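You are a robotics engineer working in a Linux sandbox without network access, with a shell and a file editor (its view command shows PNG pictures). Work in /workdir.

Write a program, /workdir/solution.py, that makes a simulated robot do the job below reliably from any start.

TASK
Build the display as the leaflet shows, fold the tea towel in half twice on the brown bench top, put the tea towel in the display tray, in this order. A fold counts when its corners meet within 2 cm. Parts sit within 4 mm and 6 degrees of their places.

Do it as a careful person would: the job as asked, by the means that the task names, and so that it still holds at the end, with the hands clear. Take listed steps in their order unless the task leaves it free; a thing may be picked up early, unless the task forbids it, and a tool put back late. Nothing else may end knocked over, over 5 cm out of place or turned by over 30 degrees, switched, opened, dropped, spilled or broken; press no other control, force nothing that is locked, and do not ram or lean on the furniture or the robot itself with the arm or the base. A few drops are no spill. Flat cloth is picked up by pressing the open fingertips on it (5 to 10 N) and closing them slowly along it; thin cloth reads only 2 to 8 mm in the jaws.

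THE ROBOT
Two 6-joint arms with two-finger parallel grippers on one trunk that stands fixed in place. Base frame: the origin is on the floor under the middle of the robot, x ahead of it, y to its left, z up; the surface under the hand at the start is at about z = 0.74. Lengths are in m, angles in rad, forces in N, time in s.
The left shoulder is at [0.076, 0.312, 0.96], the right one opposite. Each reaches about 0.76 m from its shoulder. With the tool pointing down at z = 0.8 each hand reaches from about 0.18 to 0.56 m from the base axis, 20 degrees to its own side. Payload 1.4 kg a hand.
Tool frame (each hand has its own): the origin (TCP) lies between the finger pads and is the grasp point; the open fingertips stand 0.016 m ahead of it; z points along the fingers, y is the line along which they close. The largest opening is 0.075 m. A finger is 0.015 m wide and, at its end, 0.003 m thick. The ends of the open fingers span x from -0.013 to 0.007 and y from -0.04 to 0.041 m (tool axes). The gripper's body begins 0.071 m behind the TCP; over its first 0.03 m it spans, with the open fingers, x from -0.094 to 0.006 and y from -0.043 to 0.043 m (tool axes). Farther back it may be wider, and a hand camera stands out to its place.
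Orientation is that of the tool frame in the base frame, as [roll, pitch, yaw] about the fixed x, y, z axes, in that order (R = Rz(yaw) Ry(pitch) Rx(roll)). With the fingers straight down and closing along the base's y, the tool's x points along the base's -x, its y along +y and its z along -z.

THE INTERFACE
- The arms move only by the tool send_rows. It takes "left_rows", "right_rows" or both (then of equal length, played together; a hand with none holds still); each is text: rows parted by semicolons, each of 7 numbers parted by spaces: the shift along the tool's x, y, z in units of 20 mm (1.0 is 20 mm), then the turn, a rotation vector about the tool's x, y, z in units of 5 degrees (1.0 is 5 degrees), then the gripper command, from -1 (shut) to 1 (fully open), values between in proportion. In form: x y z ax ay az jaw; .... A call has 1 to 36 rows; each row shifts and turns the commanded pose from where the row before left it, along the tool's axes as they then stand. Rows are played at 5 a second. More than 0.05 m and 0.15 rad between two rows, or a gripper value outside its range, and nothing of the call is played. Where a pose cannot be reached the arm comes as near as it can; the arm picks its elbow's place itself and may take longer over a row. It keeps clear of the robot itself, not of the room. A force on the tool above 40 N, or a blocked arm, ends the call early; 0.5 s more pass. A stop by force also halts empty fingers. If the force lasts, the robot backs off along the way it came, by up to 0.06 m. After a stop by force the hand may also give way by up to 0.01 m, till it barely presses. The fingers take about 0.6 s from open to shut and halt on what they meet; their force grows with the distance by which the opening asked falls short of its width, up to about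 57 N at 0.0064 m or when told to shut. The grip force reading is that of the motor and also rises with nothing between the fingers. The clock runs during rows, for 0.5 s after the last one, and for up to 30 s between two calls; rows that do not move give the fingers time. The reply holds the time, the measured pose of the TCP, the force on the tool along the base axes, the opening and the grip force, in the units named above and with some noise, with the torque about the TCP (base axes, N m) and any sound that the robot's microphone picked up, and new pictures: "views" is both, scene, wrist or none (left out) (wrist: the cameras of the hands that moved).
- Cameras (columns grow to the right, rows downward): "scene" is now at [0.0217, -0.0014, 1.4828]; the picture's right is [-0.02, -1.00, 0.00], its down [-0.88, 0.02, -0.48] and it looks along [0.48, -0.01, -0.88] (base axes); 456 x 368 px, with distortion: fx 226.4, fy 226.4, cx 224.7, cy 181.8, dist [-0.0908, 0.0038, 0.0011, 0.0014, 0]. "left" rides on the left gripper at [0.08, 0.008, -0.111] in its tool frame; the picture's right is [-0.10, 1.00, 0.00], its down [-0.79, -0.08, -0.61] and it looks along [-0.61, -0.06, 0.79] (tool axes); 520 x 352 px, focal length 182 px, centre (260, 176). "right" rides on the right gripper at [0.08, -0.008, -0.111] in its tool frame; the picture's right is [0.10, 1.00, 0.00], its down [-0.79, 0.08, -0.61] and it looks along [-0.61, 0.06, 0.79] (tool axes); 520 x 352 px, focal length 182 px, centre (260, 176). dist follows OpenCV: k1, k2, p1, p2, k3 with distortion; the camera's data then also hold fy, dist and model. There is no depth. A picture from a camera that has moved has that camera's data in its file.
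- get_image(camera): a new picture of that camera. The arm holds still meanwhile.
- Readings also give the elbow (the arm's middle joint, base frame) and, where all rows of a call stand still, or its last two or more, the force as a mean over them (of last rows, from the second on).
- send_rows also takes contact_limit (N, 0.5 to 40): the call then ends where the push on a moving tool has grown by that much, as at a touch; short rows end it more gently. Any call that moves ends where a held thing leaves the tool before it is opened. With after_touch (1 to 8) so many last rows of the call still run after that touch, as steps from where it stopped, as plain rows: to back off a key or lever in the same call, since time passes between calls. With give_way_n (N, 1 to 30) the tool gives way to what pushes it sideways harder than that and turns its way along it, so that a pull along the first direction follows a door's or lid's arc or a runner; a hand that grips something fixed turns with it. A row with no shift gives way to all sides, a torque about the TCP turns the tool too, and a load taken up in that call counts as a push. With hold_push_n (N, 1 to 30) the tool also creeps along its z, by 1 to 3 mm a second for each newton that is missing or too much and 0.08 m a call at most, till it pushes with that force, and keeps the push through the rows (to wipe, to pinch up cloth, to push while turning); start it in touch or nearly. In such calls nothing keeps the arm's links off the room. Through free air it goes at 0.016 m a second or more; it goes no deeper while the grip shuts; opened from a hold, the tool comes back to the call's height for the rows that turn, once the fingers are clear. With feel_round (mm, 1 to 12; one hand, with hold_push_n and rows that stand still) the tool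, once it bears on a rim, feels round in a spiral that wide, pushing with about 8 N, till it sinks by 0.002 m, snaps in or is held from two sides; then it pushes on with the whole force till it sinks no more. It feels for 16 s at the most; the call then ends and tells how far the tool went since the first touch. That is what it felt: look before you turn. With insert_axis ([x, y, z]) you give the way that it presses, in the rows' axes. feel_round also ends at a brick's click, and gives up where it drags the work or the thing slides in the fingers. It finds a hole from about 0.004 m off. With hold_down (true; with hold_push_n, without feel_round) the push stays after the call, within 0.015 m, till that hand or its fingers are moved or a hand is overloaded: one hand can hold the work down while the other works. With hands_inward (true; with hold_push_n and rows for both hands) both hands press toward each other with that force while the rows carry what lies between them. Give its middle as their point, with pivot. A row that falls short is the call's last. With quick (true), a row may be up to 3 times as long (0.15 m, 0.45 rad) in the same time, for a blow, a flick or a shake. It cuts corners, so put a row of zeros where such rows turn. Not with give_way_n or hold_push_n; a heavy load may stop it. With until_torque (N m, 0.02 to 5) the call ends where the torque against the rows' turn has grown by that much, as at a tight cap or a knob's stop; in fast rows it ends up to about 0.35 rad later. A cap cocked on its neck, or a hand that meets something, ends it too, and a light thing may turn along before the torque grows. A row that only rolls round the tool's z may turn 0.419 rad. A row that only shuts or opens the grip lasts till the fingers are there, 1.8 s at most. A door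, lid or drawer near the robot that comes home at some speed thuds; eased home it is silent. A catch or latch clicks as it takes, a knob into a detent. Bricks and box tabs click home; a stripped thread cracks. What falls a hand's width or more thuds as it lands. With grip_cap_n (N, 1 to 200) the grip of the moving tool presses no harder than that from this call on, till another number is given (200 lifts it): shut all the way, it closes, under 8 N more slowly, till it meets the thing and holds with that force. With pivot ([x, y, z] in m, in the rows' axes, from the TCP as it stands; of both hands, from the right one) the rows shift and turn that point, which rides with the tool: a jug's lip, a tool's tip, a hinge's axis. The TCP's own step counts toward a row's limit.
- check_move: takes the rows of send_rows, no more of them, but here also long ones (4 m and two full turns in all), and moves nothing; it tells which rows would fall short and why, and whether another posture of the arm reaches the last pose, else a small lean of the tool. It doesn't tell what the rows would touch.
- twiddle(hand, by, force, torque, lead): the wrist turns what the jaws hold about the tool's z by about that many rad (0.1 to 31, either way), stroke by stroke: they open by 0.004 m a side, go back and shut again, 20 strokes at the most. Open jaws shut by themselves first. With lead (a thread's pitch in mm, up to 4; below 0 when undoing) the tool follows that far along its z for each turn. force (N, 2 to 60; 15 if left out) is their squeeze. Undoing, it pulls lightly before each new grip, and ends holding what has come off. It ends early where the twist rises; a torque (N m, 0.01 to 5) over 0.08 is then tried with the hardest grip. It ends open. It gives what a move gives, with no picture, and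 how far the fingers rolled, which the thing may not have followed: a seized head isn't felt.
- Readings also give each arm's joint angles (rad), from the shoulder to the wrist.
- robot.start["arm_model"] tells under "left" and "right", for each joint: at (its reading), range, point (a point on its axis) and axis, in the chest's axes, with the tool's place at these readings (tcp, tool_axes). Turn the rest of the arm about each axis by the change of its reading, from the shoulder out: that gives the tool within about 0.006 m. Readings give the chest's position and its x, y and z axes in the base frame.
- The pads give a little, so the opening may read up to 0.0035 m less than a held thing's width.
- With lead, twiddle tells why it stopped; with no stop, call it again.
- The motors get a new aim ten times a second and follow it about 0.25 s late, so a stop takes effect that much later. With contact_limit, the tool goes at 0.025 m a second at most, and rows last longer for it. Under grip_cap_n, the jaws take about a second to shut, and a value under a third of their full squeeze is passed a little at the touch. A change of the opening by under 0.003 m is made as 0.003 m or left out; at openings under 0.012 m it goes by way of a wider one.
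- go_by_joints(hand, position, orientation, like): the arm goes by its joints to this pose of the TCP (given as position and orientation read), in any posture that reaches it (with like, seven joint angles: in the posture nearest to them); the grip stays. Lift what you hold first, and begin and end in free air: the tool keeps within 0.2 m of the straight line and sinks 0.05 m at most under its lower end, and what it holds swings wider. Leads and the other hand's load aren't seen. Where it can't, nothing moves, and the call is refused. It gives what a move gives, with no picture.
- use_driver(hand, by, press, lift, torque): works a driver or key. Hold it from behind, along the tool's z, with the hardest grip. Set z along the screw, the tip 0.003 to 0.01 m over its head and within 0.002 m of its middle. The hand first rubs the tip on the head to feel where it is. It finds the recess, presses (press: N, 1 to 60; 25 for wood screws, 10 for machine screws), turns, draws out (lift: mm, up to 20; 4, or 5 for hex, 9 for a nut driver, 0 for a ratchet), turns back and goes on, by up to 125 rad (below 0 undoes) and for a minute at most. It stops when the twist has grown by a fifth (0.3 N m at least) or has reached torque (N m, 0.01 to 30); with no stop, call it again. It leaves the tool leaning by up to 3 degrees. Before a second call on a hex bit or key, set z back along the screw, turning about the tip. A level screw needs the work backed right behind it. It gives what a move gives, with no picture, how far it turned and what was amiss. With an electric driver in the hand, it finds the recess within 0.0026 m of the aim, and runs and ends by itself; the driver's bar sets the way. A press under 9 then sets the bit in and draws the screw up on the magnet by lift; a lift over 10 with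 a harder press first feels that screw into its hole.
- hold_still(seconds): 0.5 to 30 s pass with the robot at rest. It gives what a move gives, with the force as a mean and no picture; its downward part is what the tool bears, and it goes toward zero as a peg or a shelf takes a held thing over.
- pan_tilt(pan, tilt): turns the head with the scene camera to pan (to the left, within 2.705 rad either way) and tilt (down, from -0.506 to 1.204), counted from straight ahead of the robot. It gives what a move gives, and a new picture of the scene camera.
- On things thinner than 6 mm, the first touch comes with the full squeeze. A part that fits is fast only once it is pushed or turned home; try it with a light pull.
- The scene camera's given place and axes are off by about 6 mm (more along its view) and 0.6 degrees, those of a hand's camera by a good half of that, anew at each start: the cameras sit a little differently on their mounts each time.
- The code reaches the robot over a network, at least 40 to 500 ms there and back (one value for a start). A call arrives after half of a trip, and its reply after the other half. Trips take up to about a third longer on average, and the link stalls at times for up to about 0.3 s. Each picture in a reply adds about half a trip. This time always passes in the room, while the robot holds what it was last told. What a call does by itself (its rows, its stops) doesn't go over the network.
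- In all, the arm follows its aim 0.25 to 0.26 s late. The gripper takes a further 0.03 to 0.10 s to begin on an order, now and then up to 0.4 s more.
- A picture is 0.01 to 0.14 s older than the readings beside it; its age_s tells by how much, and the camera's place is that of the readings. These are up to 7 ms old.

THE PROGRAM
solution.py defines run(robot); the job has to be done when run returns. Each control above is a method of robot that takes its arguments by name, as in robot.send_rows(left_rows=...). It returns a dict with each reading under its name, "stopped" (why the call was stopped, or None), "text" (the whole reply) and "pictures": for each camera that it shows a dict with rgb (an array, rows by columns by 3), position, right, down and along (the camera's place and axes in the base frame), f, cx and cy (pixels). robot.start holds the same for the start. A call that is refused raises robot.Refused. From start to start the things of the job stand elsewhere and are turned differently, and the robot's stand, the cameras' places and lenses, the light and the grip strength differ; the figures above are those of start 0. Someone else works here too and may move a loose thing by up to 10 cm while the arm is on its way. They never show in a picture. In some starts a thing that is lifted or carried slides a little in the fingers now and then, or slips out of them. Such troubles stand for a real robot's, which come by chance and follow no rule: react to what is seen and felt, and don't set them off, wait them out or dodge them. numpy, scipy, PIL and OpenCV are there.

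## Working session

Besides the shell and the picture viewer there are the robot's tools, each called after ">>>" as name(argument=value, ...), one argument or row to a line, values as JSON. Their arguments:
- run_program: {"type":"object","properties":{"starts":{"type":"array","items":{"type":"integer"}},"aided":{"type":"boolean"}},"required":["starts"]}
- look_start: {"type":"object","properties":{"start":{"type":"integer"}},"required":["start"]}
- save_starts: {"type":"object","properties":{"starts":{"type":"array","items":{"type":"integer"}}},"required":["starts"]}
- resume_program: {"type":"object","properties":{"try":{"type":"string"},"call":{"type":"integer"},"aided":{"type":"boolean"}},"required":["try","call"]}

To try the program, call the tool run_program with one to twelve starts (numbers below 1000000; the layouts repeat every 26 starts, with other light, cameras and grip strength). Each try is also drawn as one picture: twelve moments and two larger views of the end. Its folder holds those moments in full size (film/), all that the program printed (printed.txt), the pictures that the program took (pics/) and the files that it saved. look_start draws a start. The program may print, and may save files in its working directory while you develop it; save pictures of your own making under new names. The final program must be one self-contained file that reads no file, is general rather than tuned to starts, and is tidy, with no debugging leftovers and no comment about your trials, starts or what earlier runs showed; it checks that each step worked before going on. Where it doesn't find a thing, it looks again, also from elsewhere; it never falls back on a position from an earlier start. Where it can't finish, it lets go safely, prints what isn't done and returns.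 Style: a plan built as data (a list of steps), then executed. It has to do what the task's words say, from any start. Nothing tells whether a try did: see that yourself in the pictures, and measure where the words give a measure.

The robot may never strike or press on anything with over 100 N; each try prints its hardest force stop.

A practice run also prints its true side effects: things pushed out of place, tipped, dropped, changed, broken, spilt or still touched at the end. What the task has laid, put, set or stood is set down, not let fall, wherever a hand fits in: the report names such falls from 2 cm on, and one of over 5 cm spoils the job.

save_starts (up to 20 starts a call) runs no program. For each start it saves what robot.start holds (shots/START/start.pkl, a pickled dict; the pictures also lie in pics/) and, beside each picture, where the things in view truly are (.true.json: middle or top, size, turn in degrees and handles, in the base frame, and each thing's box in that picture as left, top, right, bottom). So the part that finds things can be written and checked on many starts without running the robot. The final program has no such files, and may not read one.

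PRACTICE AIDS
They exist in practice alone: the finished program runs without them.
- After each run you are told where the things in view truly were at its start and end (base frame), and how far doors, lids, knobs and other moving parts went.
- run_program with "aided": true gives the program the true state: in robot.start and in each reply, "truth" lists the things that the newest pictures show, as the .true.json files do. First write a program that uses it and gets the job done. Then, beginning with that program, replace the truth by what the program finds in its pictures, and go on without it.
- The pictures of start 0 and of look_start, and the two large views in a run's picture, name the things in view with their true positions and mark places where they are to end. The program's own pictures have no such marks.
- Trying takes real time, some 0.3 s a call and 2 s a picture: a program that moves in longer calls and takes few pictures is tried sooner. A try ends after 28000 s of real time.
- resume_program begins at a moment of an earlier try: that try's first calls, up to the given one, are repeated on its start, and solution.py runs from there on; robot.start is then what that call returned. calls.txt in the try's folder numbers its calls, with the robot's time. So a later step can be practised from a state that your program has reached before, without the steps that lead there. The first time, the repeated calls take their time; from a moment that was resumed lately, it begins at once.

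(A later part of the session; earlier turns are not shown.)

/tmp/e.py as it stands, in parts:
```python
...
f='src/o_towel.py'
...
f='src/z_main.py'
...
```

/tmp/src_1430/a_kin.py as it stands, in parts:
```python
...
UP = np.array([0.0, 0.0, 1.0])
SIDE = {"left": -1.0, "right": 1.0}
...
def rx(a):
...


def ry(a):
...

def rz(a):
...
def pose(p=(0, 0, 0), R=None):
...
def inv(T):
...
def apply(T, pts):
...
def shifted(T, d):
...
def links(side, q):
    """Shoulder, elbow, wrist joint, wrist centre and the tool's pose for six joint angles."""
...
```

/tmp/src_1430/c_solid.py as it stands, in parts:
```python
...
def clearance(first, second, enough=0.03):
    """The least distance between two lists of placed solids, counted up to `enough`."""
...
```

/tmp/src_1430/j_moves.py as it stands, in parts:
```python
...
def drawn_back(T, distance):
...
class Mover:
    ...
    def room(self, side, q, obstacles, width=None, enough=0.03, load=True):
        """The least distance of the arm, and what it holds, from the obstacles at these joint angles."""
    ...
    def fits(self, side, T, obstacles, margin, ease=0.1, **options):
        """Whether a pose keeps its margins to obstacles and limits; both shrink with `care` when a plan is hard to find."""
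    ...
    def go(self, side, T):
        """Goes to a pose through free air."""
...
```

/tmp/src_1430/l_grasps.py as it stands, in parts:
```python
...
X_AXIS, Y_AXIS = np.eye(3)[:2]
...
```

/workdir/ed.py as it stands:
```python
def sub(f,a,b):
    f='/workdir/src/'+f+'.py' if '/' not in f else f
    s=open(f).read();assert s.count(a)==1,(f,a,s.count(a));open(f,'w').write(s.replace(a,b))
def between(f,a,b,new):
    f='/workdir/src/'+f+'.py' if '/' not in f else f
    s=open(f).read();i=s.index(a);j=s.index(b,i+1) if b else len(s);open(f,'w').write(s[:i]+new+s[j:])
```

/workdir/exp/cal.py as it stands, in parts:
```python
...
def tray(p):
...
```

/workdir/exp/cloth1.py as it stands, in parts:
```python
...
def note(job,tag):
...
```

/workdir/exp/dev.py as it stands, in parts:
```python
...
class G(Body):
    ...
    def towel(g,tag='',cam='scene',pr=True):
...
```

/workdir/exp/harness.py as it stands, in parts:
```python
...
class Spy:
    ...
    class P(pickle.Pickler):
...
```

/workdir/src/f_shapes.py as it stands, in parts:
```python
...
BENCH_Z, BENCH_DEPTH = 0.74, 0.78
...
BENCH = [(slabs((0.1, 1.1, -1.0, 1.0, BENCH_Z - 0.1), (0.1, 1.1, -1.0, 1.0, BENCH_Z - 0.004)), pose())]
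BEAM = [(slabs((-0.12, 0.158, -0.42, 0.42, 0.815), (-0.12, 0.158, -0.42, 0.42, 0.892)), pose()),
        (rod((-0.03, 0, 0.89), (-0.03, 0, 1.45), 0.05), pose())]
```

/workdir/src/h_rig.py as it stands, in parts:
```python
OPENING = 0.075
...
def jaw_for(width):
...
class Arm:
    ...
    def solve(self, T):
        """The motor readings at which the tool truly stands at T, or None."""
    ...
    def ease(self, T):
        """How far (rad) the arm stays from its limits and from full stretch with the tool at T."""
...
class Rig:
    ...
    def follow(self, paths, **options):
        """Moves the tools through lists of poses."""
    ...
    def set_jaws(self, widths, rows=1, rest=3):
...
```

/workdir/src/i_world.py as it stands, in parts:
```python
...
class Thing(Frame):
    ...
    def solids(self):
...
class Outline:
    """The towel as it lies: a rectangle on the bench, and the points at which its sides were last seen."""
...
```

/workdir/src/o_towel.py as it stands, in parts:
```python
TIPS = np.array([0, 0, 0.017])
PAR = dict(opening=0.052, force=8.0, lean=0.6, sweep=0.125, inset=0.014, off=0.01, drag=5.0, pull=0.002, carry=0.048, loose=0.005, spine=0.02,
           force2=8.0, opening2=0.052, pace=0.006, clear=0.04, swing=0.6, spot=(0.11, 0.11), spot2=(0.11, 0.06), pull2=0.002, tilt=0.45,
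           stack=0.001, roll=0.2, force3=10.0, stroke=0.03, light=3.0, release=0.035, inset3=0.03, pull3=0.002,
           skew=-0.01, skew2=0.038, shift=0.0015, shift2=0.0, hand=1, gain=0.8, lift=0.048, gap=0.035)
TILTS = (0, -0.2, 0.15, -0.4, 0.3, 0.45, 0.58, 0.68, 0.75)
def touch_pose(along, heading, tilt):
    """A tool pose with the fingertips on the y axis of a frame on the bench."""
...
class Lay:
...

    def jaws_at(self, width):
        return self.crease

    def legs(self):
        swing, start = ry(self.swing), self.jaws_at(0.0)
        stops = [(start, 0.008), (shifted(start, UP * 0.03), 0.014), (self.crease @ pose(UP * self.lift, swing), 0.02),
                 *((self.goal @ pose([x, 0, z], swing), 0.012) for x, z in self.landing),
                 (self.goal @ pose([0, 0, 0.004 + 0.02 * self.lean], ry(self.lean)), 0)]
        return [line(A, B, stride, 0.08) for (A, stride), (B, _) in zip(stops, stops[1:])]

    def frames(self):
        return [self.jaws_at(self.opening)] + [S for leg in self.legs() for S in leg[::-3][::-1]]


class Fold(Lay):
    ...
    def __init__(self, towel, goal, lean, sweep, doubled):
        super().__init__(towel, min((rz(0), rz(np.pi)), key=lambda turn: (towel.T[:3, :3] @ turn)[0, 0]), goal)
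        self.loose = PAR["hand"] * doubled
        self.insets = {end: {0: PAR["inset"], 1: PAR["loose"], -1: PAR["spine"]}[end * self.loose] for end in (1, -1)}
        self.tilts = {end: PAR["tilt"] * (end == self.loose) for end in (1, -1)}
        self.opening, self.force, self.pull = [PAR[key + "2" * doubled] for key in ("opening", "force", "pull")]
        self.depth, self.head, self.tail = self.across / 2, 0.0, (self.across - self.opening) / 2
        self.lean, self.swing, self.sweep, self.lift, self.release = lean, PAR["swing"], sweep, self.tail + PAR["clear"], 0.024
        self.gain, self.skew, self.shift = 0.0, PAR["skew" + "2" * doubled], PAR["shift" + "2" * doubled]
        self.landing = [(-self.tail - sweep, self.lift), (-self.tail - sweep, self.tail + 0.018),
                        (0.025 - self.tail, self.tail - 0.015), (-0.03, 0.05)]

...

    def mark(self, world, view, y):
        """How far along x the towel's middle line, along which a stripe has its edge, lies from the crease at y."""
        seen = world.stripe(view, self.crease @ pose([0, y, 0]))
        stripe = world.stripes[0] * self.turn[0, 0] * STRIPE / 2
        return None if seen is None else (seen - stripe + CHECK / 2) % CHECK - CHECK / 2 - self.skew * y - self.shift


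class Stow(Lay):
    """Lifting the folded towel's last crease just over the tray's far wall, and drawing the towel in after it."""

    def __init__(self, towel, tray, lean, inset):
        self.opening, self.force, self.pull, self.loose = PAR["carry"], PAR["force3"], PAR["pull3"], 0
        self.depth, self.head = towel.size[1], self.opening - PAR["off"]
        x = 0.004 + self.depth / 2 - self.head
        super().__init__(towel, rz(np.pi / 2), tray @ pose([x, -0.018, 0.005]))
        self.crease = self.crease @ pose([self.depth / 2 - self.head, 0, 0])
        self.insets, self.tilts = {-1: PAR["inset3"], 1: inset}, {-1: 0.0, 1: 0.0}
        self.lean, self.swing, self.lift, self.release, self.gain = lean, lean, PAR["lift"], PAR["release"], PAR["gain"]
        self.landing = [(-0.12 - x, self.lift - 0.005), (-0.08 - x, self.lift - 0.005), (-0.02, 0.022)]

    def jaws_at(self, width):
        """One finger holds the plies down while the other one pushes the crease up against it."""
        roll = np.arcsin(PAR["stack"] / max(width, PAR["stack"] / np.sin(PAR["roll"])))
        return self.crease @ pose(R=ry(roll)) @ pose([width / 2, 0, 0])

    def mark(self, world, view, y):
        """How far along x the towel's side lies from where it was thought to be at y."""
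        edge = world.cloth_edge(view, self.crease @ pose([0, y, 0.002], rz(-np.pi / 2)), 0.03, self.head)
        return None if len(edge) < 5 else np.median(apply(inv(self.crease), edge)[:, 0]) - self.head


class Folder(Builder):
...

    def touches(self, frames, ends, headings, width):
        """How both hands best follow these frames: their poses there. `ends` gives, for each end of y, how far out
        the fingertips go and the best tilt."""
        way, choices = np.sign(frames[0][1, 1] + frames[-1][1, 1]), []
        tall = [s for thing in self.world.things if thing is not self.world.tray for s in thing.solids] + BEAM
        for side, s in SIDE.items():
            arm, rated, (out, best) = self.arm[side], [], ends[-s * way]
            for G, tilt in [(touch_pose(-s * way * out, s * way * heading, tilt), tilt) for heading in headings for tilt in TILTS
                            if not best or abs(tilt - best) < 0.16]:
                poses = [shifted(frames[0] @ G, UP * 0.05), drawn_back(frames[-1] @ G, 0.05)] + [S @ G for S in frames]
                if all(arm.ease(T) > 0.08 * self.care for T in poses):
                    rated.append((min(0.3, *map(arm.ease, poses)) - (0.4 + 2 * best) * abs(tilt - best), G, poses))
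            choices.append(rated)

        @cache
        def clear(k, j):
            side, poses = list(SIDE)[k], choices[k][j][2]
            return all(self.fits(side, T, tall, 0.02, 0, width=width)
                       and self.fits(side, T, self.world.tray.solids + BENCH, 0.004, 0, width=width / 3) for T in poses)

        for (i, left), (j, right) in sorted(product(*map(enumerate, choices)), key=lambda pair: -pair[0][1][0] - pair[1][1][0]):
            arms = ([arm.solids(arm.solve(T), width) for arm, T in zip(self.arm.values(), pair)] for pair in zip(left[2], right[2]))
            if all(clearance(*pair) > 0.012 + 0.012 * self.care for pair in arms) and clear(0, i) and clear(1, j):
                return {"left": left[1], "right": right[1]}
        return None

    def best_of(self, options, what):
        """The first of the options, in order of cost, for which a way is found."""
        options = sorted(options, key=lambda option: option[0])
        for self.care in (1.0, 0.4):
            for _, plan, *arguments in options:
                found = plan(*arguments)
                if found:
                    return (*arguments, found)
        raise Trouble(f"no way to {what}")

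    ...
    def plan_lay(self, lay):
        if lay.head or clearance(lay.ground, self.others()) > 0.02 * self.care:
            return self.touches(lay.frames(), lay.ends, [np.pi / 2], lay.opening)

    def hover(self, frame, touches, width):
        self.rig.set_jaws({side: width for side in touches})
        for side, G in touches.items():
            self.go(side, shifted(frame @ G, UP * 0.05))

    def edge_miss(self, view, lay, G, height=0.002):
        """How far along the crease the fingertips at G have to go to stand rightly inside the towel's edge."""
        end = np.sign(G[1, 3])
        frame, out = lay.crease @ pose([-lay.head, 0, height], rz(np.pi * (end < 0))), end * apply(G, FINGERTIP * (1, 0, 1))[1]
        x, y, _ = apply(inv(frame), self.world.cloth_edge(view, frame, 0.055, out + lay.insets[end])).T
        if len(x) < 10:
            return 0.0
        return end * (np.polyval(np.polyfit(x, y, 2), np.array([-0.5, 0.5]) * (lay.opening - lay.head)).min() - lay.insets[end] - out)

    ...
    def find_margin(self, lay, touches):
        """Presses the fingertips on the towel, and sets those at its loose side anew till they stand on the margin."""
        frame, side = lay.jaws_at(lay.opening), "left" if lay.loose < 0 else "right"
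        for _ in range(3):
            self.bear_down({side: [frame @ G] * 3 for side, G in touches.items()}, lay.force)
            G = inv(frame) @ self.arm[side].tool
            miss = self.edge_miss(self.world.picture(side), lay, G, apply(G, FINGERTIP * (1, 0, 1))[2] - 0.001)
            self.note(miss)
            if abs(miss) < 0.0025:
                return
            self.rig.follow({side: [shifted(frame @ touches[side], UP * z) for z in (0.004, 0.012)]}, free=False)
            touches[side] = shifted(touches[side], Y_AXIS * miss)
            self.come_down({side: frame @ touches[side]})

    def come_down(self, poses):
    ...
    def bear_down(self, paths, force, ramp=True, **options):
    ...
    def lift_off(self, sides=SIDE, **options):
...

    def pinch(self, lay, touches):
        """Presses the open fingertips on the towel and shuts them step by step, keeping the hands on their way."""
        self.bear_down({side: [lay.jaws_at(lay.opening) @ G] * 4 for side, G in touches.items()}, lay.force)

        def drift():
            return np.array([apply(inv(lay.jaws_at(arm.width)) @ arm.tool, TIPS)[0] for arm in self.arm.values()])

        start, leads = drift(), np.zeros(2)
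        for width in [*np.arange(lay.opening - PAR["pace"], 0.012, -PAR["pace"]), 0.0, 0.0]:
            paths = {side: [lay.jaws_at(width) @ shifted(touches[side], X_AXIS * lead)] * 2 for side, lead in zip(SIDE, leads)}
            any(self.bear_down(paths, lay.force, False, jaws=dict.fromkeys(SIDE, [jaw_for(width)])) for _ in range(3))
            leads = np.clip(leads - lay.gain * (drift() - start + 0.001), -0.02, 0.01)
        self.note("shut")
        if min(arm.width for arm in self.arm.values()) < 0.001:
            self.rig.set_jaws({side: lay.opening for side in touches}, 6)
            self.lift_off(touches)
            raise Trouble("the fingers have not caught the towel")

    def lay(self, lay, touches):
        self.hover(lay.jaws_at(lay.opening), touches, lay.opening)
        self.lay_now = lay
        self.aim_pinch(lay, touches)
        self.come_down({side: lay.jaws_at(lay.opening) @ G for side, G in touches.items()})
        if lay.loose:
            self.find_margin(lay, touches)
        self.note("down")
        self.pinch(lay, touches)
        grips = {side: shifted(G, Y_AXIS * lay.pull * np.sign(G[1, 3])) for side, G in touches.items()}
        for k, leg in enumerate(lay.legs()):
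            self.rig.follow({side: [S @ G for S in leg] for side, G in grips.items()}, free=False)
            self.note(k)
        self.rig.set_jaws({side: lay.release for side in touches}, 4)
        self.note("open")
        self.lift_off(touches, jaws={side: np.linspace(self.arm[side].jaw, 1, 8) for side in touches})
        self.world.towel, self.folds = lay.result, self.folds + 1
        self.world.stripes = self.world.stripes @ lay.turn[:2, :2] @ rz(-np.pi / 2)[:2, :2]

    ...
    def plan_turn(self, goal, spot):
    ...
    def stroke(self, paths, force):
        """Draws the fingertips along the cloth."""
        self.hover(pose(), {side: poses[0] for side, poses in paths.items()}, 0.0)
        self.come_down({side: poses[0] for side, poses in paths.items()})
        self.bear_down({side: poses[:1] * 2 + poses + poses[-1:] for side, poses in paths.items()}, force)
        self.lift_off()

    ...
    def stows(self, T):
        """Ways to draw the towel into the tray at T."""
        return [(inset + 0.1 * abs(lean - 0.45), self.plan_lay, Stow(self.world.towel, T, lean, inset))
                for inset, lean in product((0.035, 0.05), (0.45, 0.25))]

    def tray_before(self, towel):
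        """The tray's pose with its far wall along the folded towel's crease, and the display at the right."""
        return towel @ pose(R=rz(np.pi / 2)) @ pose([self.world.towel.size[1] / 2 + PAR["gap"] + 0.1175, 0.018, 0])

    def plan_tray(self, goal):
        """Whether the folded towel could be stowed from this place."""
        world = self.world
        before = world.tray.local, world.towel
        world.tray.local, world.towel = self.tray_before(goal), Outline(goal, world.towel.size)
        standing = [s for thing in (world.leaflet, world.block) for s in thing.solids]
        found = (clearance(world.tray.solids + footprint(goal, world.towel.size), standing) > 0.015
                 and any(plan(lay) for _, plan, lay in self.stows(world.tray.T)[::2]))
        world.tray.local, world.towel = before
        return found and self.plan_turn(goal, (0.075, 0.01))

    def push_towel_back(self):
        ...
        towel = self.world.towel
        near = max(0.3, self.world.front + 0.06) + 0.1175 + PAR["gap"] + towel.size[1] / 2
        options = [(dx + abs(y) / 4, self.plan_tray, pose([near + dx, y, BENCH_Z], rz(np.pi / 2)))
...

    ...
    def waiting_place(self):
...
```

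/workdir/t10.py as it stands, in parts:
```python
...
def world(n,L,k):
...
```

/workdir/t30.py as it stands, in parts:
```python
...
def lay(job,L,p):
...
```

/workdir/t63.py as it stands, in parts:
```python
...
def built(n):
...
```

```bash
cd /workdir && cat > t74.py <<'E'
from t63 import *
w,job=built(0)
w.towel=Outline(pose([.35,0,BENCH_Z],rz(np.pi/2)),(0.232,0.158));job.care=1.0
disp=lambda:[s for t in (w.sign,w.hoop,*w.posts,w.label) for s in t.solids]
xt=float(sys.argv[1])
for y,yaw,lean in product((-0.08,-0.14,-0.2,-0.26),(-0.25,0,0.25),(0.25,)):
    goal=pose([xt,y,BENCH_Z],rz(yaw))@pose([.1175+.035+.079,0,0],rz(np.pi/2));w.towel=Outline(goal,w.towel.size);w.tray.local=job.tray_before(goal)
    L=Stow(w.towel,w.tray.T,lean,0.05);F=L.frames();S={'left':{},'right':{}}
    for side,opts in (('left',[(0.018,t) for t in (0.45,0.58,0.68,0.75)]),('right',[(0.065,0),(0.052,-0.1),(0.04,-0.2)])):
      for inset,tilt in opts:
        s=SIDE[side];arm=job.arm[side];G=touch_pose(s*(0.112-inset),-s*np.pi/2,tilt);P=[shifted(F[0]@G,UP*.05),drawn_back(F[-1]@G,.05)]+[X@G for X in F[::2]+F[-1:]]
        e=min(map(arm.ease,P))
        if e>0.03:
            r=lambda o,wd:min(job.room(side,arm.solve(T),o,wd) for T in P)*1000
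            S[side][tilt]=[arm.solids(arm.solve(T),.048) for T in P],r(disp(),.048) if side=='right' else 30,r(BEAM,.048),e
    txt=''
    for b,B in S['right'].items():
        txt+=' | r%.1f d%.0f b%.0f e%.2f '%(b,*B[1:])+' '.join('%.2f:%.0f(b%.0f)'%(a,1000*min(clearance(p,q,0.05) for p,q in zip(A[0],B[0])),A[2]) for a,A in S['left'].items())
    print(y,yaw,txt)
E
(python3 t74.py 0.3 > /tmp/a.txt & python3 t74.py 0.35 > /tmp/b.txt; wait); cat /tmp/a.txt; echo; cat /tmp/b.txt
```

```text
-0.08 -0.25  | r0.0 d6 b8 e0.54 0.45:-22(b30) 0.58:-9(b30) 0.68:-2(b30) 0.75:5(b30) | r-0.1 d10 b8 e0.51 0.45:-26(b30) 0.58:-16(b30) 0.68:-11(b30) 0.75:-5(b30) | r-0.2 d13 b8 e0.49 0.45:-31(b30) 0.58:-24(b30) 0.68:-17(b30) 0.75:-11(b30)
-0.08 0  | r0.0 d6 b17 e0.46 0.45:-33(b10) 0.58:-23(b10) 0.68:-8(b10) 0.75:5(b10) | r-0.1 d10 b16 e0.44 0.45:-32(b10) 0.58:-26(b10) 0.68:-14(b10) 0.75:-1(b10) | r-0.2 d13 b17 e0.42 0.45:-32(b10) 0.58:-26(b10) 0.68:-14(b10) 0.75:-7(b10)
-0.08 0.25  | r0.0 d6 b9 e0.39 0.45:-29(b-15) 0.58:-8(b-17) 0.68:8(b-18) 0.75:17(b-19) | r-0.1 d10 b11 e0.38 0.45:-33(b-15) 0.58:-12(b-17) 0.68:3(b-18) 0.75:11(b-19) | r-0.2 d13 b14 e0.36 0.45:-32(b-15) 0.58:-16(b-17) 0.68:-1(b-18) 0.75:2(b-19)
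-0.14 -0.25  | r0.0 d6 b8 e0.52 0.58:-6(b30) 0.68:-3(b30) 0.75:5(b30) | r-0.1 d10 b8 e0.56 0.58:-14(b30) 0.68:-10(b30) 0.75:-4(b30) | r-0.2 d13 b8 e0.57 0.58:-21(b30) 0.68:-15(b30) 0.75:-9(b30)
-0.14 0  | r0.0 d6 b17 e0.42 0.45:-32(b10) 0.58:-13(b10) 0.68:0(b10) 0.75:9(b10) | r-0.1 d10 b16 e0.46 0.45:-34(b10) 0.58:-17(b10) 0.68:-3(b10) 0.75:6(b10) | r-0.2 d13 b17 e0.50 0.45:-30(b10) 0.58:-20(b10) 0.68:-6(b10) 0.75:-5(b10)
-0.14 0.25  | r0.0 d6 b9 e0.36 0.45:-18(b-15) 0.58:6(b-17) 0.68:15(b-18) 0.75:21(b-19) | r-0.1 d10 b10 e0.38 0.45:-23(b-15) 0.58:0(b-17) 0.68:13(b-18) 0.75:17(b-19) | r-0.2 d13 b14 e0.41 0.45:-26(b-15) 0.58:-5(b-17) 0.68:6(b-18) 0.75:7(b-19)
-0.2 -0.25  | r0.0 d6 b8 e0.33  | r-0.1 d10 b8 e0.37  | r-0.2 d13 b8 e0.42 
-0.2 0  | r0.0 d6 b17 e0.26 0.45:-21(b10) 0.58:2(b10) 0.68:15(b10) 0.75:21(b10) | r-0.1 d10 b17 e0.29 0.45:-26(b10) 0.58:-3(b10) 0.68:11(b10) 0.75:12(b10) | r-0.2 d13 b14 e0.32 0.45:-30(b10) 0.58:-9(b10) 0.68:2(b10) 0.75:4(b10)
-0.2 0.25  | r0.0 d6 b9 e0.22 0.45:-6(b-15) 0.58:8(b-17) 0.68:15(b-18) 0.75:21(b-19) | r-0.1 d10 b11 e0.23 0.45:-12(b-15) 0.58:8(b-17) 0.68:15(b-18) 0.75:22(b-19) | r-0.2 d13 b14 e0.24 0.45:-16(b-15) 0.58:8(b-17) 0.68:15(b-18) 0.75:18(b-19)
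-0.26 -0.25  | r0.0 d6 b8 e0.20  | r-0.1 d10 b8 e0.23  | r-0.2 d13 b8 e0.26 
-0.26 0  | r0.0 d6 b17 e0.16 0.68:15(b10) 0.75:21(b10) | r-0.1 d10 b17 e0.17 0.68:15(b10) 0.75:22(b10) | r-0.2 d13 b15 e0.18 0.68:14(b10) 0.75:17(b10)
-0.26 0.25  | r0.0 d6 b9 e0.15 0.45:-3(b-15) 0.58:8(b-17) 0.68:15(b-18) 0.75:21(b-19) | r-0.1 d10 b11 e0.15 0.45:-5(b-15) 0.58:8(b-17) 0.68:15(b-18) 0.75:22(b-19) | r-0.2 d13 b14 e0.14 0.45:-10(b-15) 0.58:8(b-17) 0.68:16(b-18) 0.75:23(b-19)

-0.08 -0.25  | r0.0 d6 b30 e0.36  | r-0.1 d10 b30 e0.33  | r-0.2 d13 b30 e0.30 
-0.08 0  | r0.0 d6 b30 e0.25 0.45:-32(b30) 0.58:-17(b30) 0.68:-0(b30) 0.75:11(b30) | r-0.1 d10 b30 e0.22 0.45:-32(b30) 0.58:-22(b30) 0.68:-5(b30) 0.75:6(b30) | r-0.2 d13 b30 e0.19 0.45:-32(b30) 0.58:-21(b30) 0.68:-10(b30) 0.75:-5(b30)
-0.08 0.25  | r0.0 d6 b30 e0.15 0.45:-18(b29) 0.58:4(b28) 0.68:15(b25) 0.75:21(b25) | r-0.1 d10 b30 e0.13 0.45:-23(b29) 0.58:-0(b28) 0.68:13(b25) 0.75:15(b25) | r-0.2 d13 b30 e0.10 0.45:-28(b29) 0.58:-5(b28) 0.68:6(b25) 0.75:6(b25)
-0.14 -0.25  | r0.0 d6 b30 e0.44  | r-0.1 d10 b30 e0.42  | r-0.2 d13 b30 e0.40 
-0.14 0  | r0.0 d6 b30 e0.37 0.45:-25(b30) 0.58:-5(b30) 0.68:9(b30) 0.75:16(b30) | r-0.1 d10 b30 e0.35 0.45:-30(b30) 0.58:-9(b30) 0.68:5(b30) 0.75:11(b30) | r-0.2 d13 b30 e0.34 0.45:-30(b30) 0.58:-14(b30) 0.68:-2(b30) 0.75:1(b30)
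-0.14 0.25  | r0.0 d6 b30 e0.32 0.45:-8(b30) 0.58:8(b27) 0.68:15(b24) 0.75:21(b26) | r-0.1 d10 b30 e0.31 0.45:-14(b30) 0.58:8(b27) 0.68:15(b24) 0.75:22(b26) | r-0.2 d13 b30 e0.31 0.45:-20(b30) 0.58:6(b27) 0.68:10(b24) 0.75:13(b26)
-0.2 -0.25  | r0.0 d6 b30 e0.48  | r-0.1 d10 b30 e0.47  | r-0.2 d13 b30 e0.45 
-0.2 0  | r0.0 d6 b30 e0.43 0.68:15(b30) 0.75:21(b30) | r-0.1 d10 b30 e0.43 0.68:14(b30) 0.75:18(b30) | r-0.2 d13 b30 e0.42 0.68:6(b30) 0.75:8(b30)
-0.2 0.25  | r0.0 d6 b30 e0.40 0.45:-3(b29) 0.58:8(b29) 0.68:15(b25) 0.75:21(b25) | r-0.1 d10 b30 e0.40 0.45:-7(b29) 0.58:8(b29) 0.68:15(b25) 0.75:22(b25) | r-0.2 d13 b30 e0.41 0.45:-11(b29) 0.58:8(b29) 0.68:16(b25) 0.75:22(b25)
-0.26 -0.25  | r0.0 d6 b30 e0.38  | r-0.1 d10 b30 e0.41  | r-0.2 d13 b30 e0.44 
-0.26 0  | r0.0 d6 b30 e0.34  | r-0.1 d10 b30 e0.35  | r-0.2 d13 b30 e0.37 
-0.26 0.25  | r0.0 d6 b30 e0.30 0.58:8(b27) 0.68:15(b27) 0.75:21(b24) | r-0.1 d10 b30 e0.34 0.58:8(b27) 0.68:15(b27) 0.75:22(b24) | r-0.2 d13 b30 e0.33 0.58:8(b27) 0.68:16(b27) 0.75:23(b24)
```

```bash
cd /workdir && cp -r src /tmp/src_1545 && python3 - <<'E'
from ed import *
f='o_towel'
sub(f,'''    def jaws_at(self, width):
        return self.crease

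    def legs(self):
        swing, start = ry(self.swing), self.jaws_at(0.0)
        stops = [(start, 0.008), (shifted(start, UP * 0.03), 0.014),''','''    def grip(self, G, width):
        """A hand's pose in the line's frame as its jaws stand at this width, if it is G once they are shut."""
        return G

    def legs(self):
        swing = ry(self.swing)
        stops = [(self.crease, 0.008), (shifted(self.crease, UP * 0.03), 0.014),''')
sub(f,"0.004 + 0.02 * self.lean]","0.004 + 0.02 * abs(self.lean)]")
sub(f,"return [self.jaws_at(self.opening)] + [S","return [self.crease] + [S")
sub(f,'''        self.gain, self.skew, self.shift = 0.0,''','''        self.heading, self.toes = np.pi / 2, np.array([-0.5, 0.5]) * self.opening
        self.gain, self.skew, self.shift = 0.0,''')
between(f,'''    """Lifting the folded towel's last crease just''','''    def mark(self, world, view, y):
        """How far along x the towel's side''','''    """Lifting both ends of the folded towel's last crease just over the tray's far wall, and drawing it in."""

    def __init__(self, towel, tray, lean):
        self.opening, self.force, self.pull, self.loose = PAR["carry"], PAR["force3"], PAR["pull3"], 0
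        self.depth, self.head, self.heading, self.toes = towel.size[1], PAR["head"], np.pi, np.zeros(1)
        x = self.depth / 2 - self.head - 0.004
        super().__init__(towel, rz(np.pi / 2), tray @ pose([x, -0.012, 0.005]))
        self.crease = self.crease @ pose([self.depth / 2 - self.head, 0, 0])
        self.insets, self.tilts = dict.fromkeys((1, -1), self.opening - PAR["off"]), dict.fromkeys((1, -1), 0.0)
        self.lean, self.swing, self.lift, self.release, self.gain = lean, 0.0, PAR["lift"], PAR["release"], PAR["gain"]
        self.landing = [(-0.12 - x, self.lift - 0.005), (-0.08 - x, self.lift - 0.005), (-0.02, 0.022)]

    def grip(self, G, width):
        """The inner finger holds the plies down while the outer one pushes their ends up against it."""
        tips, end = apply(G, TIPS), np.sign(G[1, 3])
        roll = np.arcsin(PAR["stack"] / max(width, PAR["stack"] / np.sin(PAR["roll"])))
        return pose(tips, rx(-end * roll)) @ pose(Y_AXIS * end * width / 2 - tips) @ G

''')
sub(f,"lay.ends, [np.pi / 2], lay.opening)","lay.ends, [lay.heading], lay.opening)")
sub(f,'''    def hover(self, frame, touches, width):
        self.rig.set_jaws({side: width for side in touches})
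        for side, G in touches.items():
            self.go(side, shifted(frame @ G, UP * 0.05))
''','''    def hover(self, poses, width):
        self.rig.set_jaws({side: width for side in poses})
        for side, T in poses.items():
            self.go(side, shifted(T, UP * 0.05))
''')
sub(f,"np.array([-0.5, 0.5]) * (lay.opening - lay.head)).min()","(lay.toes + lay.head) * end).min()")
sub(f,'''frame, side = lay.jaws_at(lay.opening), "left"''','''frame, side = lay.crease, "left"''')
between(f,"    def pinch(self, lay, touches):","        self.note(\"shut\")",'''    def pinch(self, lay, touches):
        """Presses the open fingertips on the towel and shuts them step by step, keeping the hands on their way."""
        self.bear_down({side: [T] * 4 for side, T in lay.hands(touches, lay.opening).items()}, lay.force)
        ends = np.sign([G[1, 3] for G in touches.values()])

        def drift():
            return ends * [(apply(inv(lay.crease) @ arm.tool, TIPS) - apply(lay.grip(touches[side], arm.width), TIPS))[1]
                           for side, arm in self.arm.items()]

        start, leads = drift(), np.zeros(2)
        for width in [*np.arange(lay.opening - PAR["pace"], 0.012, -PAR["pace"]), 0.0, 0.0]:
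            led = {side: shifted(G, Y_AXIS * lead) for (side, G), lead in zip(touches.items(), leads * ends)}
            paths = {side: [T] * 2 for side, T in lay.hands(led, width).items()}
            any(self.bear_down(paths, lay.force, False, jaws=dict.fromkeys(SIDE, [jaw_for(width)])) for _ in range(3))
            leads = np.clip(leads - lay.gain * (drift() - start + 0.001), -0.02, 0.01)
''')
sub(f,'''    def legs(self):''','''    def hands(self, touches, width):
        return {side: self.crease @ self.grip(G, width) for side, G in touches.items()}

    def legs(self):''')
sub(f,"self.hover(lay.jaws_at(lay.opening), touches, lay.opening)","self.hover(lay.hands(touches, lay.opening), lay.opening)")
sub(f,"self.come_down({side: lay.jaws_at(lay.opening) @ G for side, G in touches.items()})","self.come_down(lay.hands(touches, lay.opening))")
sub(f,'''        self.rig.set_jaws({side: lay.release for side in touches}, 4)
        self.note("open")
        self.lift_off(touches, jaws={side: np.linspace(self.arm[side].jaw, 1, 8) for side in touches})
''','''        widths = np.linspace(0, lay.release, 5)[[1, 2, 3, 4, 4, 4]]
        self.rig.follow({side: [leg[-1] @ lay.grip(G, width) for width in widths] for side, G in grips.items()},
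                        jaws=dict.fromkeys(SIDE, [jaw_for(width) for width in widths]), free=False)
        self.note("open")
        self.lift_off(jaws=dict.fromkeys(SIDE, np.linspace(jaw_for(lay.release), jaw_for(lay.wide), 8)))
''')
sub(f,"self.heading, self.toes = np.pi / 2, np.array([-0.5, 0.5]) * self.opening","self.heading, self.toes, self.wide = np.pi / 2, np.array([-0.5, 0.5]) * self.opening, OPENING")
sub(f,"self.depth, self.head, self.heading, self.toes = towel.size[1], PAR[\"head\"], np.pi, np.zeros(1)","self.depth, self.head, self.heading, self.toes, self.wide = towel.size[1], PAR[\"head\"], np.pi, np.zeros(1), self.opening")
sub(f,"self.hover(pose(), {side: poses[0] for side, poses in paths.items()}, 0.0)","self.hover({side: poses[0] for side, poses in paths.items()}, 0.0)")
sub(f,'''        return [(inset + 0.1 * abs(lean - 0.45), self.plan_lay, Stow(self.world.towel, T, lean, inset))
                for inset, lean in product((0.035, 0.05), (0.45, 0.25))]''','''        return [(-lean, self.plan_lay, Stow(self.world.towel, T, lean)) for lean in (0.0, -0.15, -0.3)]''')
sub(f,'PAR["gap"] + 0.1175, 0.018, 0])','PAR["gap"] + 0.1175, 0.012, 0])')
sub(f,"near = max(0.3, self.world.front + 0.06)","near = max(0.34, self.world.front + 0.06)")
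sub(f,"self.stows(world.tray.T)[::2]","self.stows(world.tray.T)[:2]")
sub(f,"release=0.035, inset3=0.03,","release=0.035, head=0.018,")
sub(f,"gap=0.035","gap=0.03")
E
grep -n "jaws_at\|\.hover(" src/*.py exp/cloth1.py; time LAST=99 python3 t30.py 0 1 2; cat dry.py | tail -40
```

```text
src/o_towel.py:244:        self.hover(lay.hands(touches, lay.opening), lay.opening)
src/o_towel.py:310:        self.hover({side: poses[0] for side, poses in paths.items()}, 0.0)
0 | d | l0 r17[0.44 0.  ] 180 oh8/3 j4 | [0.33 0.  ] -0 l17 r26 L0.6 s125 | l17 r0[0.43 0.  ] 0 oh0/-3 j1 | [0.33 0.  ] -0 l9 r26 L0.6 s125 | FAIL Trouble('no way to make room for the tray')best_of < best < push_towel_back < dry 11s
1 | d | l33 r17[0.44 0.  ] -180 oh10/8 j7 | [0.35 0.  ] -0 l17 r17 L0.6 s95 | l26 r0[0.44 0.  ] 0 oh3/1 j1 | [0.35 0.  ] -0 l9 r26 L0.6 s125 | FAIL Trouble('no way to make room for the tray')best_of < best < push_towel_back < dry 10s
2 | d | l33 r17[0.44 0.  ] 180 oh8/3 j11 | [0.33 0.  ] -0 l17 r9 L0.6 s95 | l26 r0[0.43 0.  ] 0 oh0/-3 j7 | [0.33 0.  ] -0 l9 r26 L0.6 s125 | FAIL Trouble('no way to make room for the tray')best_of < best < push_towel_back < dry 7s
        over=np.abs(a.aim-r[-1][:6]).max()
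        if over>0.02: F.notes.append('limit %s %.2f'%(h,over))
    rig.stopped=None;return True
Rig.play=play;Arm.learn=lambda a:None
World.picture=lambda w,c:c;World.turn_head=lambda w,*a:'scene';World.orient_tray=lambda *a:None
World.see=lambda w,v,t:True
def wrapm(cls,name,before=None,after=None):
    f=getattr(cls,name)
    def g(*a,**k):
        if before: before(*a)
        r=f(*a,**k)
        if after: after(*a)
        return r
    setattr(cls,name,g)
def noisy(job,side,thing,grasp):
    a=job.arm[side];pads=pose(UP*PAD);d=np.clip(F.rng.normal(0,1,6),-2,2)*np.r_[.002,.0003,.002,.01,.04,.01]
    thing.local=pads@step(d)@inv(pads)@thing.local
wrapm(Job,'grip',lambda j,h,t,g:F.grip.__setitem__(h,g.width),noisy)
wrapm(Job,'drag_tray',lambda j,*a:F.grip.__setitem__('right',0.006))
wrapm(Job,'let_go',lambda j,h,*a:F.grip.__setitem__(h,0))
Entry.holds=lambda *a:True
def slide(job,part,e):
    job.rig.move('right',e.over(0)@inv(part.local));ok=F.rng.random()<0.8
    if ok: job.rig.move('right',e.seat@inv(part.local))
    w=job.world;w.tray.local=w.tray.local@step(F.rng.normal(0,1,6)*np.r_[.002,.002,0,0,0,.01]);return ok
Job.slide_in=slide
for nm in 'pick set_down hand_over insert drag_tray'.split():
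    wrapm(Job,nm,lambda j,*a,nm=nm:F.notes.append(nm[0]+''.join(x[0].upper() for x in a if isinstance(x,str))+('' if j.care==1 else '(%.1f)'%j.care)))
def dry(n,seed,first=4,last=99):
    global F
    w,job=truth_world(n);F=Fake(job);F.rng=np.random.default_rng([seed,n]);F.notes=[];t0=time.time()
    for h,a in w.arm.items():
        T=a.tool;a.joints.local=np.radians(F.rng.normal(0,1,6)*[.25,1,1.7,3,1.2,2.5]);a.joints.q=a.aim=a.solve(T);a.width=OPENING;a.jaw=1
        a.joints.parent.local=pose(F.rng.normal(0,.006,3))
    try:
        for name,f,*a in make_plan(job)[first:last+1]: F.notes.append('|');f(*a)
    except Exception as e: F.notes.append('FAIL '+repr(e)+' < '.join(f.name for f in traceback.extract_tb(e.__traceback__)[::-1][:5]))
    print(n,' '.join(F.notes),'%.0fs'%(time.time()-t0),flush=True);return job
if __name__=='__main__':
    for n in map(int,sys.argv[2:]): dry(n,int(sys.argv[1]))
real	0m28.809s
user	0m28.826s
sys	0m0.077s
```

```bash
cd /workdir && cat > t70.py <<'E'
from t63 import *
w,job=built(0)
w.towel=Outline(pose([.35,0,BENCH_Z],rz(np.pi/2)),(0.232,0.158));job.care=1.0
tall=lambda:[s for t in w.things if t is not w.tray for s in t.solids]
for xt,y,lean in ((0.34,0,0),(0.34,0,-0.15),(0.34,-0.06,-0.15),(0.36,0,0)):
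    goal=pose([xt+.1175+.03+.079,y,BENCH_Z],rz(np.pi/2));w.towel=Outline(goal,w.towel.size);w.tray.local=job.tray_before(goal)
    L=Stow(w.towel,w.tray.T,lean);F=L.frames();print(xt,y,lean,bool(job.plan_lay(L)));ok={}
    for side,s in SIDE.items():
        arm=job.arm[side];out=L.ends[s][0];txt='';ok[side]={}
        for tilt in (-0.2,0,0.15,0.3):
            G=touch_pose(s*out,np.pi,tilt);P=[shifted(F[0]@G,UP*.05),drawn_back(F[-1]@G,.05)]+[S@G for S in F]
            e=[arm.ease(T) for T in P]
            if min(e)<0: txt+=' %.2f:x%d'%(tilt,np.argmin(e));continue
            r=lambda o,wd:min(job.room(side,arm.solve(T),o,wd) for T in P)*1000
            txt+=' %.2f:e%.2f(%d) d%.0f b%.0f t%.0f'%(tilt,min(e),np.argmin(e),r(tall(),.048),r(BEAM,.048),r(w.tray.solids+BENCH,.016))
            ok[side][tilt]=[arm.solids(arm.solve(T),.048) for T in P]
        print(' ',side,txt)
    for a,A in ok['right'].items():
        print('   r',a,*['%.2f:%.0f'%(b,1000*min(clearance(x,y) for x,y in zip(A,B))) for b,B in ok['left'].items()])
    w.towel=Outline(pose([.41,0,BENCH_Z],rz(np.pi/2)),(0.232,0.158));print('  push',[bool(job.plan_turn(goal,s)) for s in ((0.075,0.01),(0.085,-0.03),(0.085,0.03))])
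E
python3 t70.py
```

```text
0.34 0 0 False
  left  -0.20:x0 0.00:x0 0.15:e0.23(0) d30 b1 t6 0.30:e0.40(0) d30 b-15 t6
  right  -0.20:x0 0.00:x0 0.15:e0.23(0) d25 b1 t6 0.30:e0.40(0) d25 b-15 t6
   r 0.15 0.15:-25 0.30:-10
   r 0.3 0.15:-10 0.30:-29
  push [False, False, False]
0.34 0 -0.15 False
  left  -0.20:x0 0.00:x0 0.15:e0.23(0) d30 b15 t6 0.30:e0.40(0) d30 b2 t6
  right  -0.20:x0 0.00:x0 0.15:e0.23(0) d25 b15 t6 0.30:e0.40(0) d25 b2 t6
   r 0.15 0.15:-19 0.30:-9
   r 0.3 0.15:-9 0.30:-24
  push [False, False, False]
0.34 -0.06 -0.15 False
  left  -0.20:x0 0.00:x0 0.15:x0 0.30:e0.25(0) d30 b2 t6
  right  -0.20:x0 0.00:e0.14(0) d26 b30 t6 0.15:e0.35(0) d25 b15 t6 0.30:e0.50(0) d25 b2 t6
   r 0 0.30:13
   r 0.15 0.30:-1
   r 0.3 0.30:-15
  push [False, False, False]
0.36 0 0 False
  left  -0.20:x0 0.00:x0 0.15:e0.07(0) d30 b21 t6 0.30:e0.32(0) d30 b2 t6
  right  -0.20:x0 0.00:x0 0.15:e0.07(0) d25 b21 t6 0.30:e0.32(0) d25 b2 t6
   r 0.15 0.15:-21 0.30:-9
   r 0.3 0.15:-9 0.30:-27
  push [False, False, False]
```

```bash
cd /workdir && sed -n 60,137p src/a_kin.py; cat > t75.py <<'E'
from t63 import *
w,job=built(0);S={}
for side,s in SIDE.items():
    arm=job.arm[side];T=pose([0.4,0,BENCH_Z],rz(np.pi))@touch_pose(s*.074,np.pi,0.15);q=arm.solve(T);S[side]=arm.solids(q,.048)
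    print(side,q,[np.round(p,3) for p in links(side,q)[:4]])
    for k in (6,9,10): P=apply(S[side][k][1],S[side][k][0].corners);print(k,P.min(0),P.max(0))
print(sorted((round(clearance([a],[b],0.06),3),i,j) for i,a in enumerate(S['left']) for j,b in enumerate(S['right']))[:4])
E
python3 t75.py
```

```text
def apply(T, pts):
    return np.asarray(pts, float) @ T[:3, :3].T + T[:3, 3]


def shifted(T, d):
    return pose(T[:3, 3] + d, T[:3, :3])


def wrap(a):
    return (a + np.pi) % (2 * np.pi) - np.pi


def tool_axes(heading, tilt=0.0):
    """Fingers down, the camera looking along `heading`; `tilt` swings the fingers that way."""
    return rz(heading) @ ry(np.pi / 2 - tilt) @ TOOL_AT_ZERO


def arm_base(side):
    return np.array([0.06, -0.3 * SIDE[side], 0.96])


def links(side, q):
    """Shoulder, elbow, wrist joint, wrist centre and the tool's pose for six joint angles."""
    s = SIDE[side]
    A = rz(s * q[0])
    shoulder = arm_base(side) + A[:, 0] * 0.02
    elbow = shoulder + A @ np.array([np.sin(q[1]), 0, np.cos(q[1])]) * UPPER
    a = q[1] + q[2] - FORE_BEND
    joint = elbow + A @ np.array([np.sin(a), 0, np.cos(a)]) * FORE
    B = A @ ry(q[1] + q[2] + q[3] - np.pi / 2)
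    centre = joint + B[:, 0] * WRIST
    R = B @ rz(-s * (q[4] - np.pi / 2)) @ rx(s * q[5]) @ TOOL_AT_ZERO
    return shoulder, elbow, joint, centre, pose(centre + R @ WRIST_TO_TCP, R)


def fk(side, q):
    return links(side, q)[4]


def ik(side, T):
    """Elbow-up joint angles for a tool pose, or None where the arm is too short."""
    s = SIDE[side]
    R = T[:3, :3]
    w = T[:3, 3] - R @ WRIST_TO_TCP - arm_base(side)
    azimuth = np.arctan2(w[1], w[0])
    M = rz(-azimuth) @ R @ TOOL_AT_ZERO.T
    pitch = np.arctan2(-M[2, 0], M[0, 0])
    yaw = np.arcsin(np.clip(M[1, 0], -1, 1))
    roll = np.arctan2(-M[1, 2], M[1, 1])
    r = np.hypot(w[0], w[1]) - 0.02 - WRIST * np.cos(pitch)
    z = w[2] + WRIST * np.sin(pitch)
    c = (r * r + z * z - UPPER ** 2 - FORE ** 2) / (2 * UPPER * FORE)
    if abs(c) > 1:
        return None
    bend = np.arccos(c)
    q1 = np.arctan2(r, z) - np.arctan2(FORE * np.sin(bend), UPPER + FORE * np.cos(bend))
    q2 = bend + FORE_BEND
    return np.array([s * azimuth, q1, q2, pitch + np.pi / 2 - q1 - q2, np.pi / 2 - s * yaw, s * roll])


def blend(A, B, t):
    R = rot(rotvec(B[:3, :3] @ A[:3, :3].T) * t) @ A[:3, :3]
    return pose(A[:3, 3] + (B[:3, 3] - A[:3, 3]) * t, R)


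def gap(A, B):
    """Distance and angle between two poses."""
    return np.linalg.norm(A[:3, 3] - B[:3, 3]), np.linalg.norm(rotvec(A[:3, :3].T @ B[:3, :3]))


def line(A, B, stride=0.025, turn=0.1):
    d, a = gap(A, B)
    n = max(1, int(np.ceil(max(d / stride, a / turn))))
    return [blend(A, B, (k + 1) / n) for k in range(n)]


def heading_of(v):
    return np.arctan2(v[1], v[0])
left [0.565 0.78  1.641 0.593 1.651 0.56 ] [array([0.077, 0.289, 0.96 ]), array([0.234, 0.19 , 1.148]), array([0.408, 0.079, 1.003]), array([0.416, 0.074, 0.93 ])]
6 [0.381 0.042 0.848] [0.458 0.106 0.967]
9 [ 0.409 -0.007  0.901] [0.519 0.097 1.036]
10 [0.18  0.025 0.949] [0.461 0.243 1.201]
right [0.565 0.78  1.641 0.593 1.651 0.56 ] [array([ 0.077, -0.289,  0.96 ]), array([ 0.234, -0.19 ,  1.148]), array([ 0.408, -0.079,  1.003]), array([ 0.416, -0.074,  0.93 ])]
6 [ 0.381 -0.106  0.848] [ 0.458 -0.042  0.967]
9 [ 0.409 -0.097  0.901] [0.519 0.007 1.036]
10 [ 0.18  -0.243  0.949] [ 0.461 -0.025  1.201]
[(np.float64(-0.007), 9, 9), (np.float64(0.037), 9, 10), (np.float64(0.037), 10, 9), (np.float64(0.04), 10, 10)]
```

```bash
cd /workdir && python3 - <<'E'
from ed import *
f='o_towel'
between(f,"    def touches(self, frames, ends, headings, width):","    def best_of(",'''    def touches(self, frames, ends, headings, width, grip=lambda G, width: G):
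        """How both hands best follow these frames: their poses there. `ends` gives, for each end of y, how far out
        the fingertips go and the best tilt; `width` is the jaws' at the start and at the end."""
        way, choices, widths = np.sign(frames[0][1, 1] + frames[-1][1, 1]), [], [width] * 3 + [width / 3] * len(frames)
        tall = [s for thing in self.world.things if thing is not self.world.tray for s in thing.solids] + BEAM
        for side, s in SIDE.items():
            arm, rated, (out, best) = self.arm[side], [], ends[-s * way]
            for G, tilt in [(touch_pose(-s * way * out, s * way * heading, tilt), tilt) for heading in headings for tilt in TILTS
                            if not best or abs(tilt - best) < 0.16]:
                first, last, shut = frames[0] @ grip(G, width), frames[-1] @ grip(G, width), grip(G, 0.0)
                poses = [shifted(first, UP * 0.05), drawn_back(last, 0.05), first] + [S @ shut for S in frames]
                if all(arm.ease(T) > 0.08 * self.care for T in poses):
                    rated.append((min(0.3, *map(arm.ease, poses)) - (0.4 + 2 * best) * abs(tilt - best), G, poses))
            choices.append(rated)

        @cache
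        def clear(k, j):
            side, poses = list(SIDE)[k], choices[k][j][2]
            return all(self.fits(side, T, tall, 0.02, 0, width=w)
                       and self.fits(side, T, self.world.tray.solids + BENCH, 0.004, 0, width=width / 3) for T, w in zip(poses, widths))

        for (i, left), (j, right) in sorted(product(*map(enumerate, choices)), key=lambda pair: -pair[0][1][0] - pair[1][1][0]):
            arms = ([arm.solids(arm.solve(T), w) for arm, T in zip(self.arm.values(), pair)] for *pair, w in zip(left[2], right[2], widths))
            if all(clearance(*pair) > 0.012 + 0.012 * self.care for pair in arms) and clear(0, i) and clear(1, j):
                return {"left": left[1], "right": right[1]}
        return None

''')
sub(f,"lay.ends, [lay.heading], lay.opening)","lay.ends, [lay.heading], lay.opening, lay.grip)")
sub(f,"grips = {side: shifted(G, Y_AXIS * lay.pull * np.sign(G[1, 3])) for side, G in touches.items()}","grips = {side: shifted(G, Y_AXIS * lay.pull * np.sign(G[1, 3])) for side, G in touches.items()}")
sub(f,"self.rig.follow({side: [S @ G for S in leg] for side, G in grips.items()}, free=False)","self.rig.follow({side: [S @ lay.grip(G, 0.0) for S in leg] for side, G in grips.items()}, free=False)")
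sub(f,"roll=0.2,","roll=0.15,")
E
time LAST=99 python3 t30.py 0 1 2
```

```text
0 | d | l0 r17[0.44 0.  ] 180 oh8/3 j4 | [0.33 0.  ] -0 l17 r26 L0.6 s125 | l17 r0[0.43 0.  ] 0 oh0/-3 j1 | [0.33 0.  ] -0 l9 r26 L0.6 s125 | FAIL Trouble('no way to make room for the tray')best_of < best < push_towel_back < dry 23s
1 | d | l33 r17[0.44 0.  ] -180 oh10/8 j7 | [0.35 0.  ] -0 l17 r17 L0.6 s95 | l26 r0[0.44 0.  ] 0 oh3/1 j1 | [0.35 0.  ] -0 l9 r26 L0.6 s125 | FAIL Trouble('no way to make room for the tray')best_of < best < push_towel_back < dry 24s
2 | d | l33 r17[0.44 0.  ] 180 oh8/3 j11 | [0.33 0.  ] -0 l17 r9 L0.6 s95 | l26 r0[0.43 0.  ] 0 oh0/-3 j7 | [0.33 0.  ] -0 l9 r26 L0.6 s125 | FAIL Trouble('no way to make room for the tray')best_of < best < push_towel_back < dry 19s
real	1m7.032s
user	1m7.128s
sys	0m0.068s
```

```bash
cd /workdir && cat > t70.py <<'E'
from t63 import *
w,job=built(0);w.tray.local=job.waiting_place();T0=w.tray.T
job.care=1.0
for xt,y in ((0.34,0),(0.36,0)):
    goal=pose([xt+.1175+.03+.079,y,BENCH_Z],rz(np.pi/2));w.towel=Outline(goal,(0.232,0.158));w.tray.local=job.tray_before(goal)
    print(xt,y,[bool(job.plan_lay(Stow(w.towel,w.tray.T,lean))) for lean in (0,-0.15,-0.3)])
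    w.tray.local=T0;w.towel=Outline(pose([.41,0,BENCH_Z],rz(np.pi/2)),(0.232,0.158));print('  push',[bool(job.plan_turn(goal,s)) for s in ((0.075,0.01),(0.085,-0.03),(0.085,0.03),(0.1,0.0))])
    for side,s in SIDE.items():
      arm=job.arm[side]
      for h in range(0,360,45):
        print(side,h,*['%5.2f'%min(arm.ease(T) for X in (goal,w.towel.T) for G in [X@pose(R=rz(np.pi/2))@touch_pose(s*0.08,np.radians(h),t)] for T in (G,shifted(G,UP*.05))) for t in TILTS]) if xt==0.34 and side=='left' else 0
E
python3 t70.py; sed -n 62,78p src/c_solid.py
```

```text
0.34 0 [False, False, False]
  push [True, True, True, True]
left 0 -0.64 -0.61 -1.00 -0.61 -1.00 -1.00 -1.00 -1.00 -1.00
left 45 -1.00  0.07 -1.00  0.18 -1.00 -1.00 -1.00 -1.00 -1.00
left 90 -1.00 -1.00 -1.00 -1.00 -1.00  0.02  0.15  0.21  0.24
left 135 -1.00 -1.00 -1.00 -1.00  0.09  0.34  0.47  0.55  0.60
left 180 -1.00 -1.00 -1.00 -1.00  0.09  0.33  0.46  0.54  0.59
left 225 -1.00 -1.00 -1.00 -1.00 -1.00 -0.06  0.12  0.17  0.20
left 270 -1.00  0.10 -1.00  0.16 -1.00 -1.00 -1.00 -1.00 -1.00
left 315 -0.83 -0.81 -1.00 -0.80 -1.00 -1.00 -1.00 -1.00 -1.00
0.36 0 [False, False, False]
  push [True, True, True, True]
    apart -= np.array([r for _, r in A])[:, None] + np.array([r for _, r in B])
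    least = enough
    for i, j in zip(*np.nonzero(apart < enough)):
        (a, Ta), (b, Tb) = first[i], second[j]
        D = inv(Tb) @ Ta
        if b.distance(apply(D, a.middle)) - a.radius < least:
            least = min(least, b.distance(apply(D, a.skin)).min(), a.distance(apply(inv(D), b.skin)).min())
    return least


def slide_path(start, goal, corners, outlines, margin):
    """Poses that slide a body with these corners toward a goal, swerving round others as seen from above."""
    ways, path, shift = np.array([rz(angle)[0] for angle in np.radians(np.arange(0, 360, 3))]), [start], np.zeros(3)
    for k, T in enumerate(line(start, goal, 0.012, 0.06) + [goal] * 20):
        shift *= max(0, 1 - 0.007 / (np.linalg.norm(shift) + 1e-9))
        for outline in outlines * 2:
            needs = (outline @ ways.T).max(0) - ((apply(T, corners) + shift) @ ways.T).min(0) + min(margin, 0.005 * k)
```

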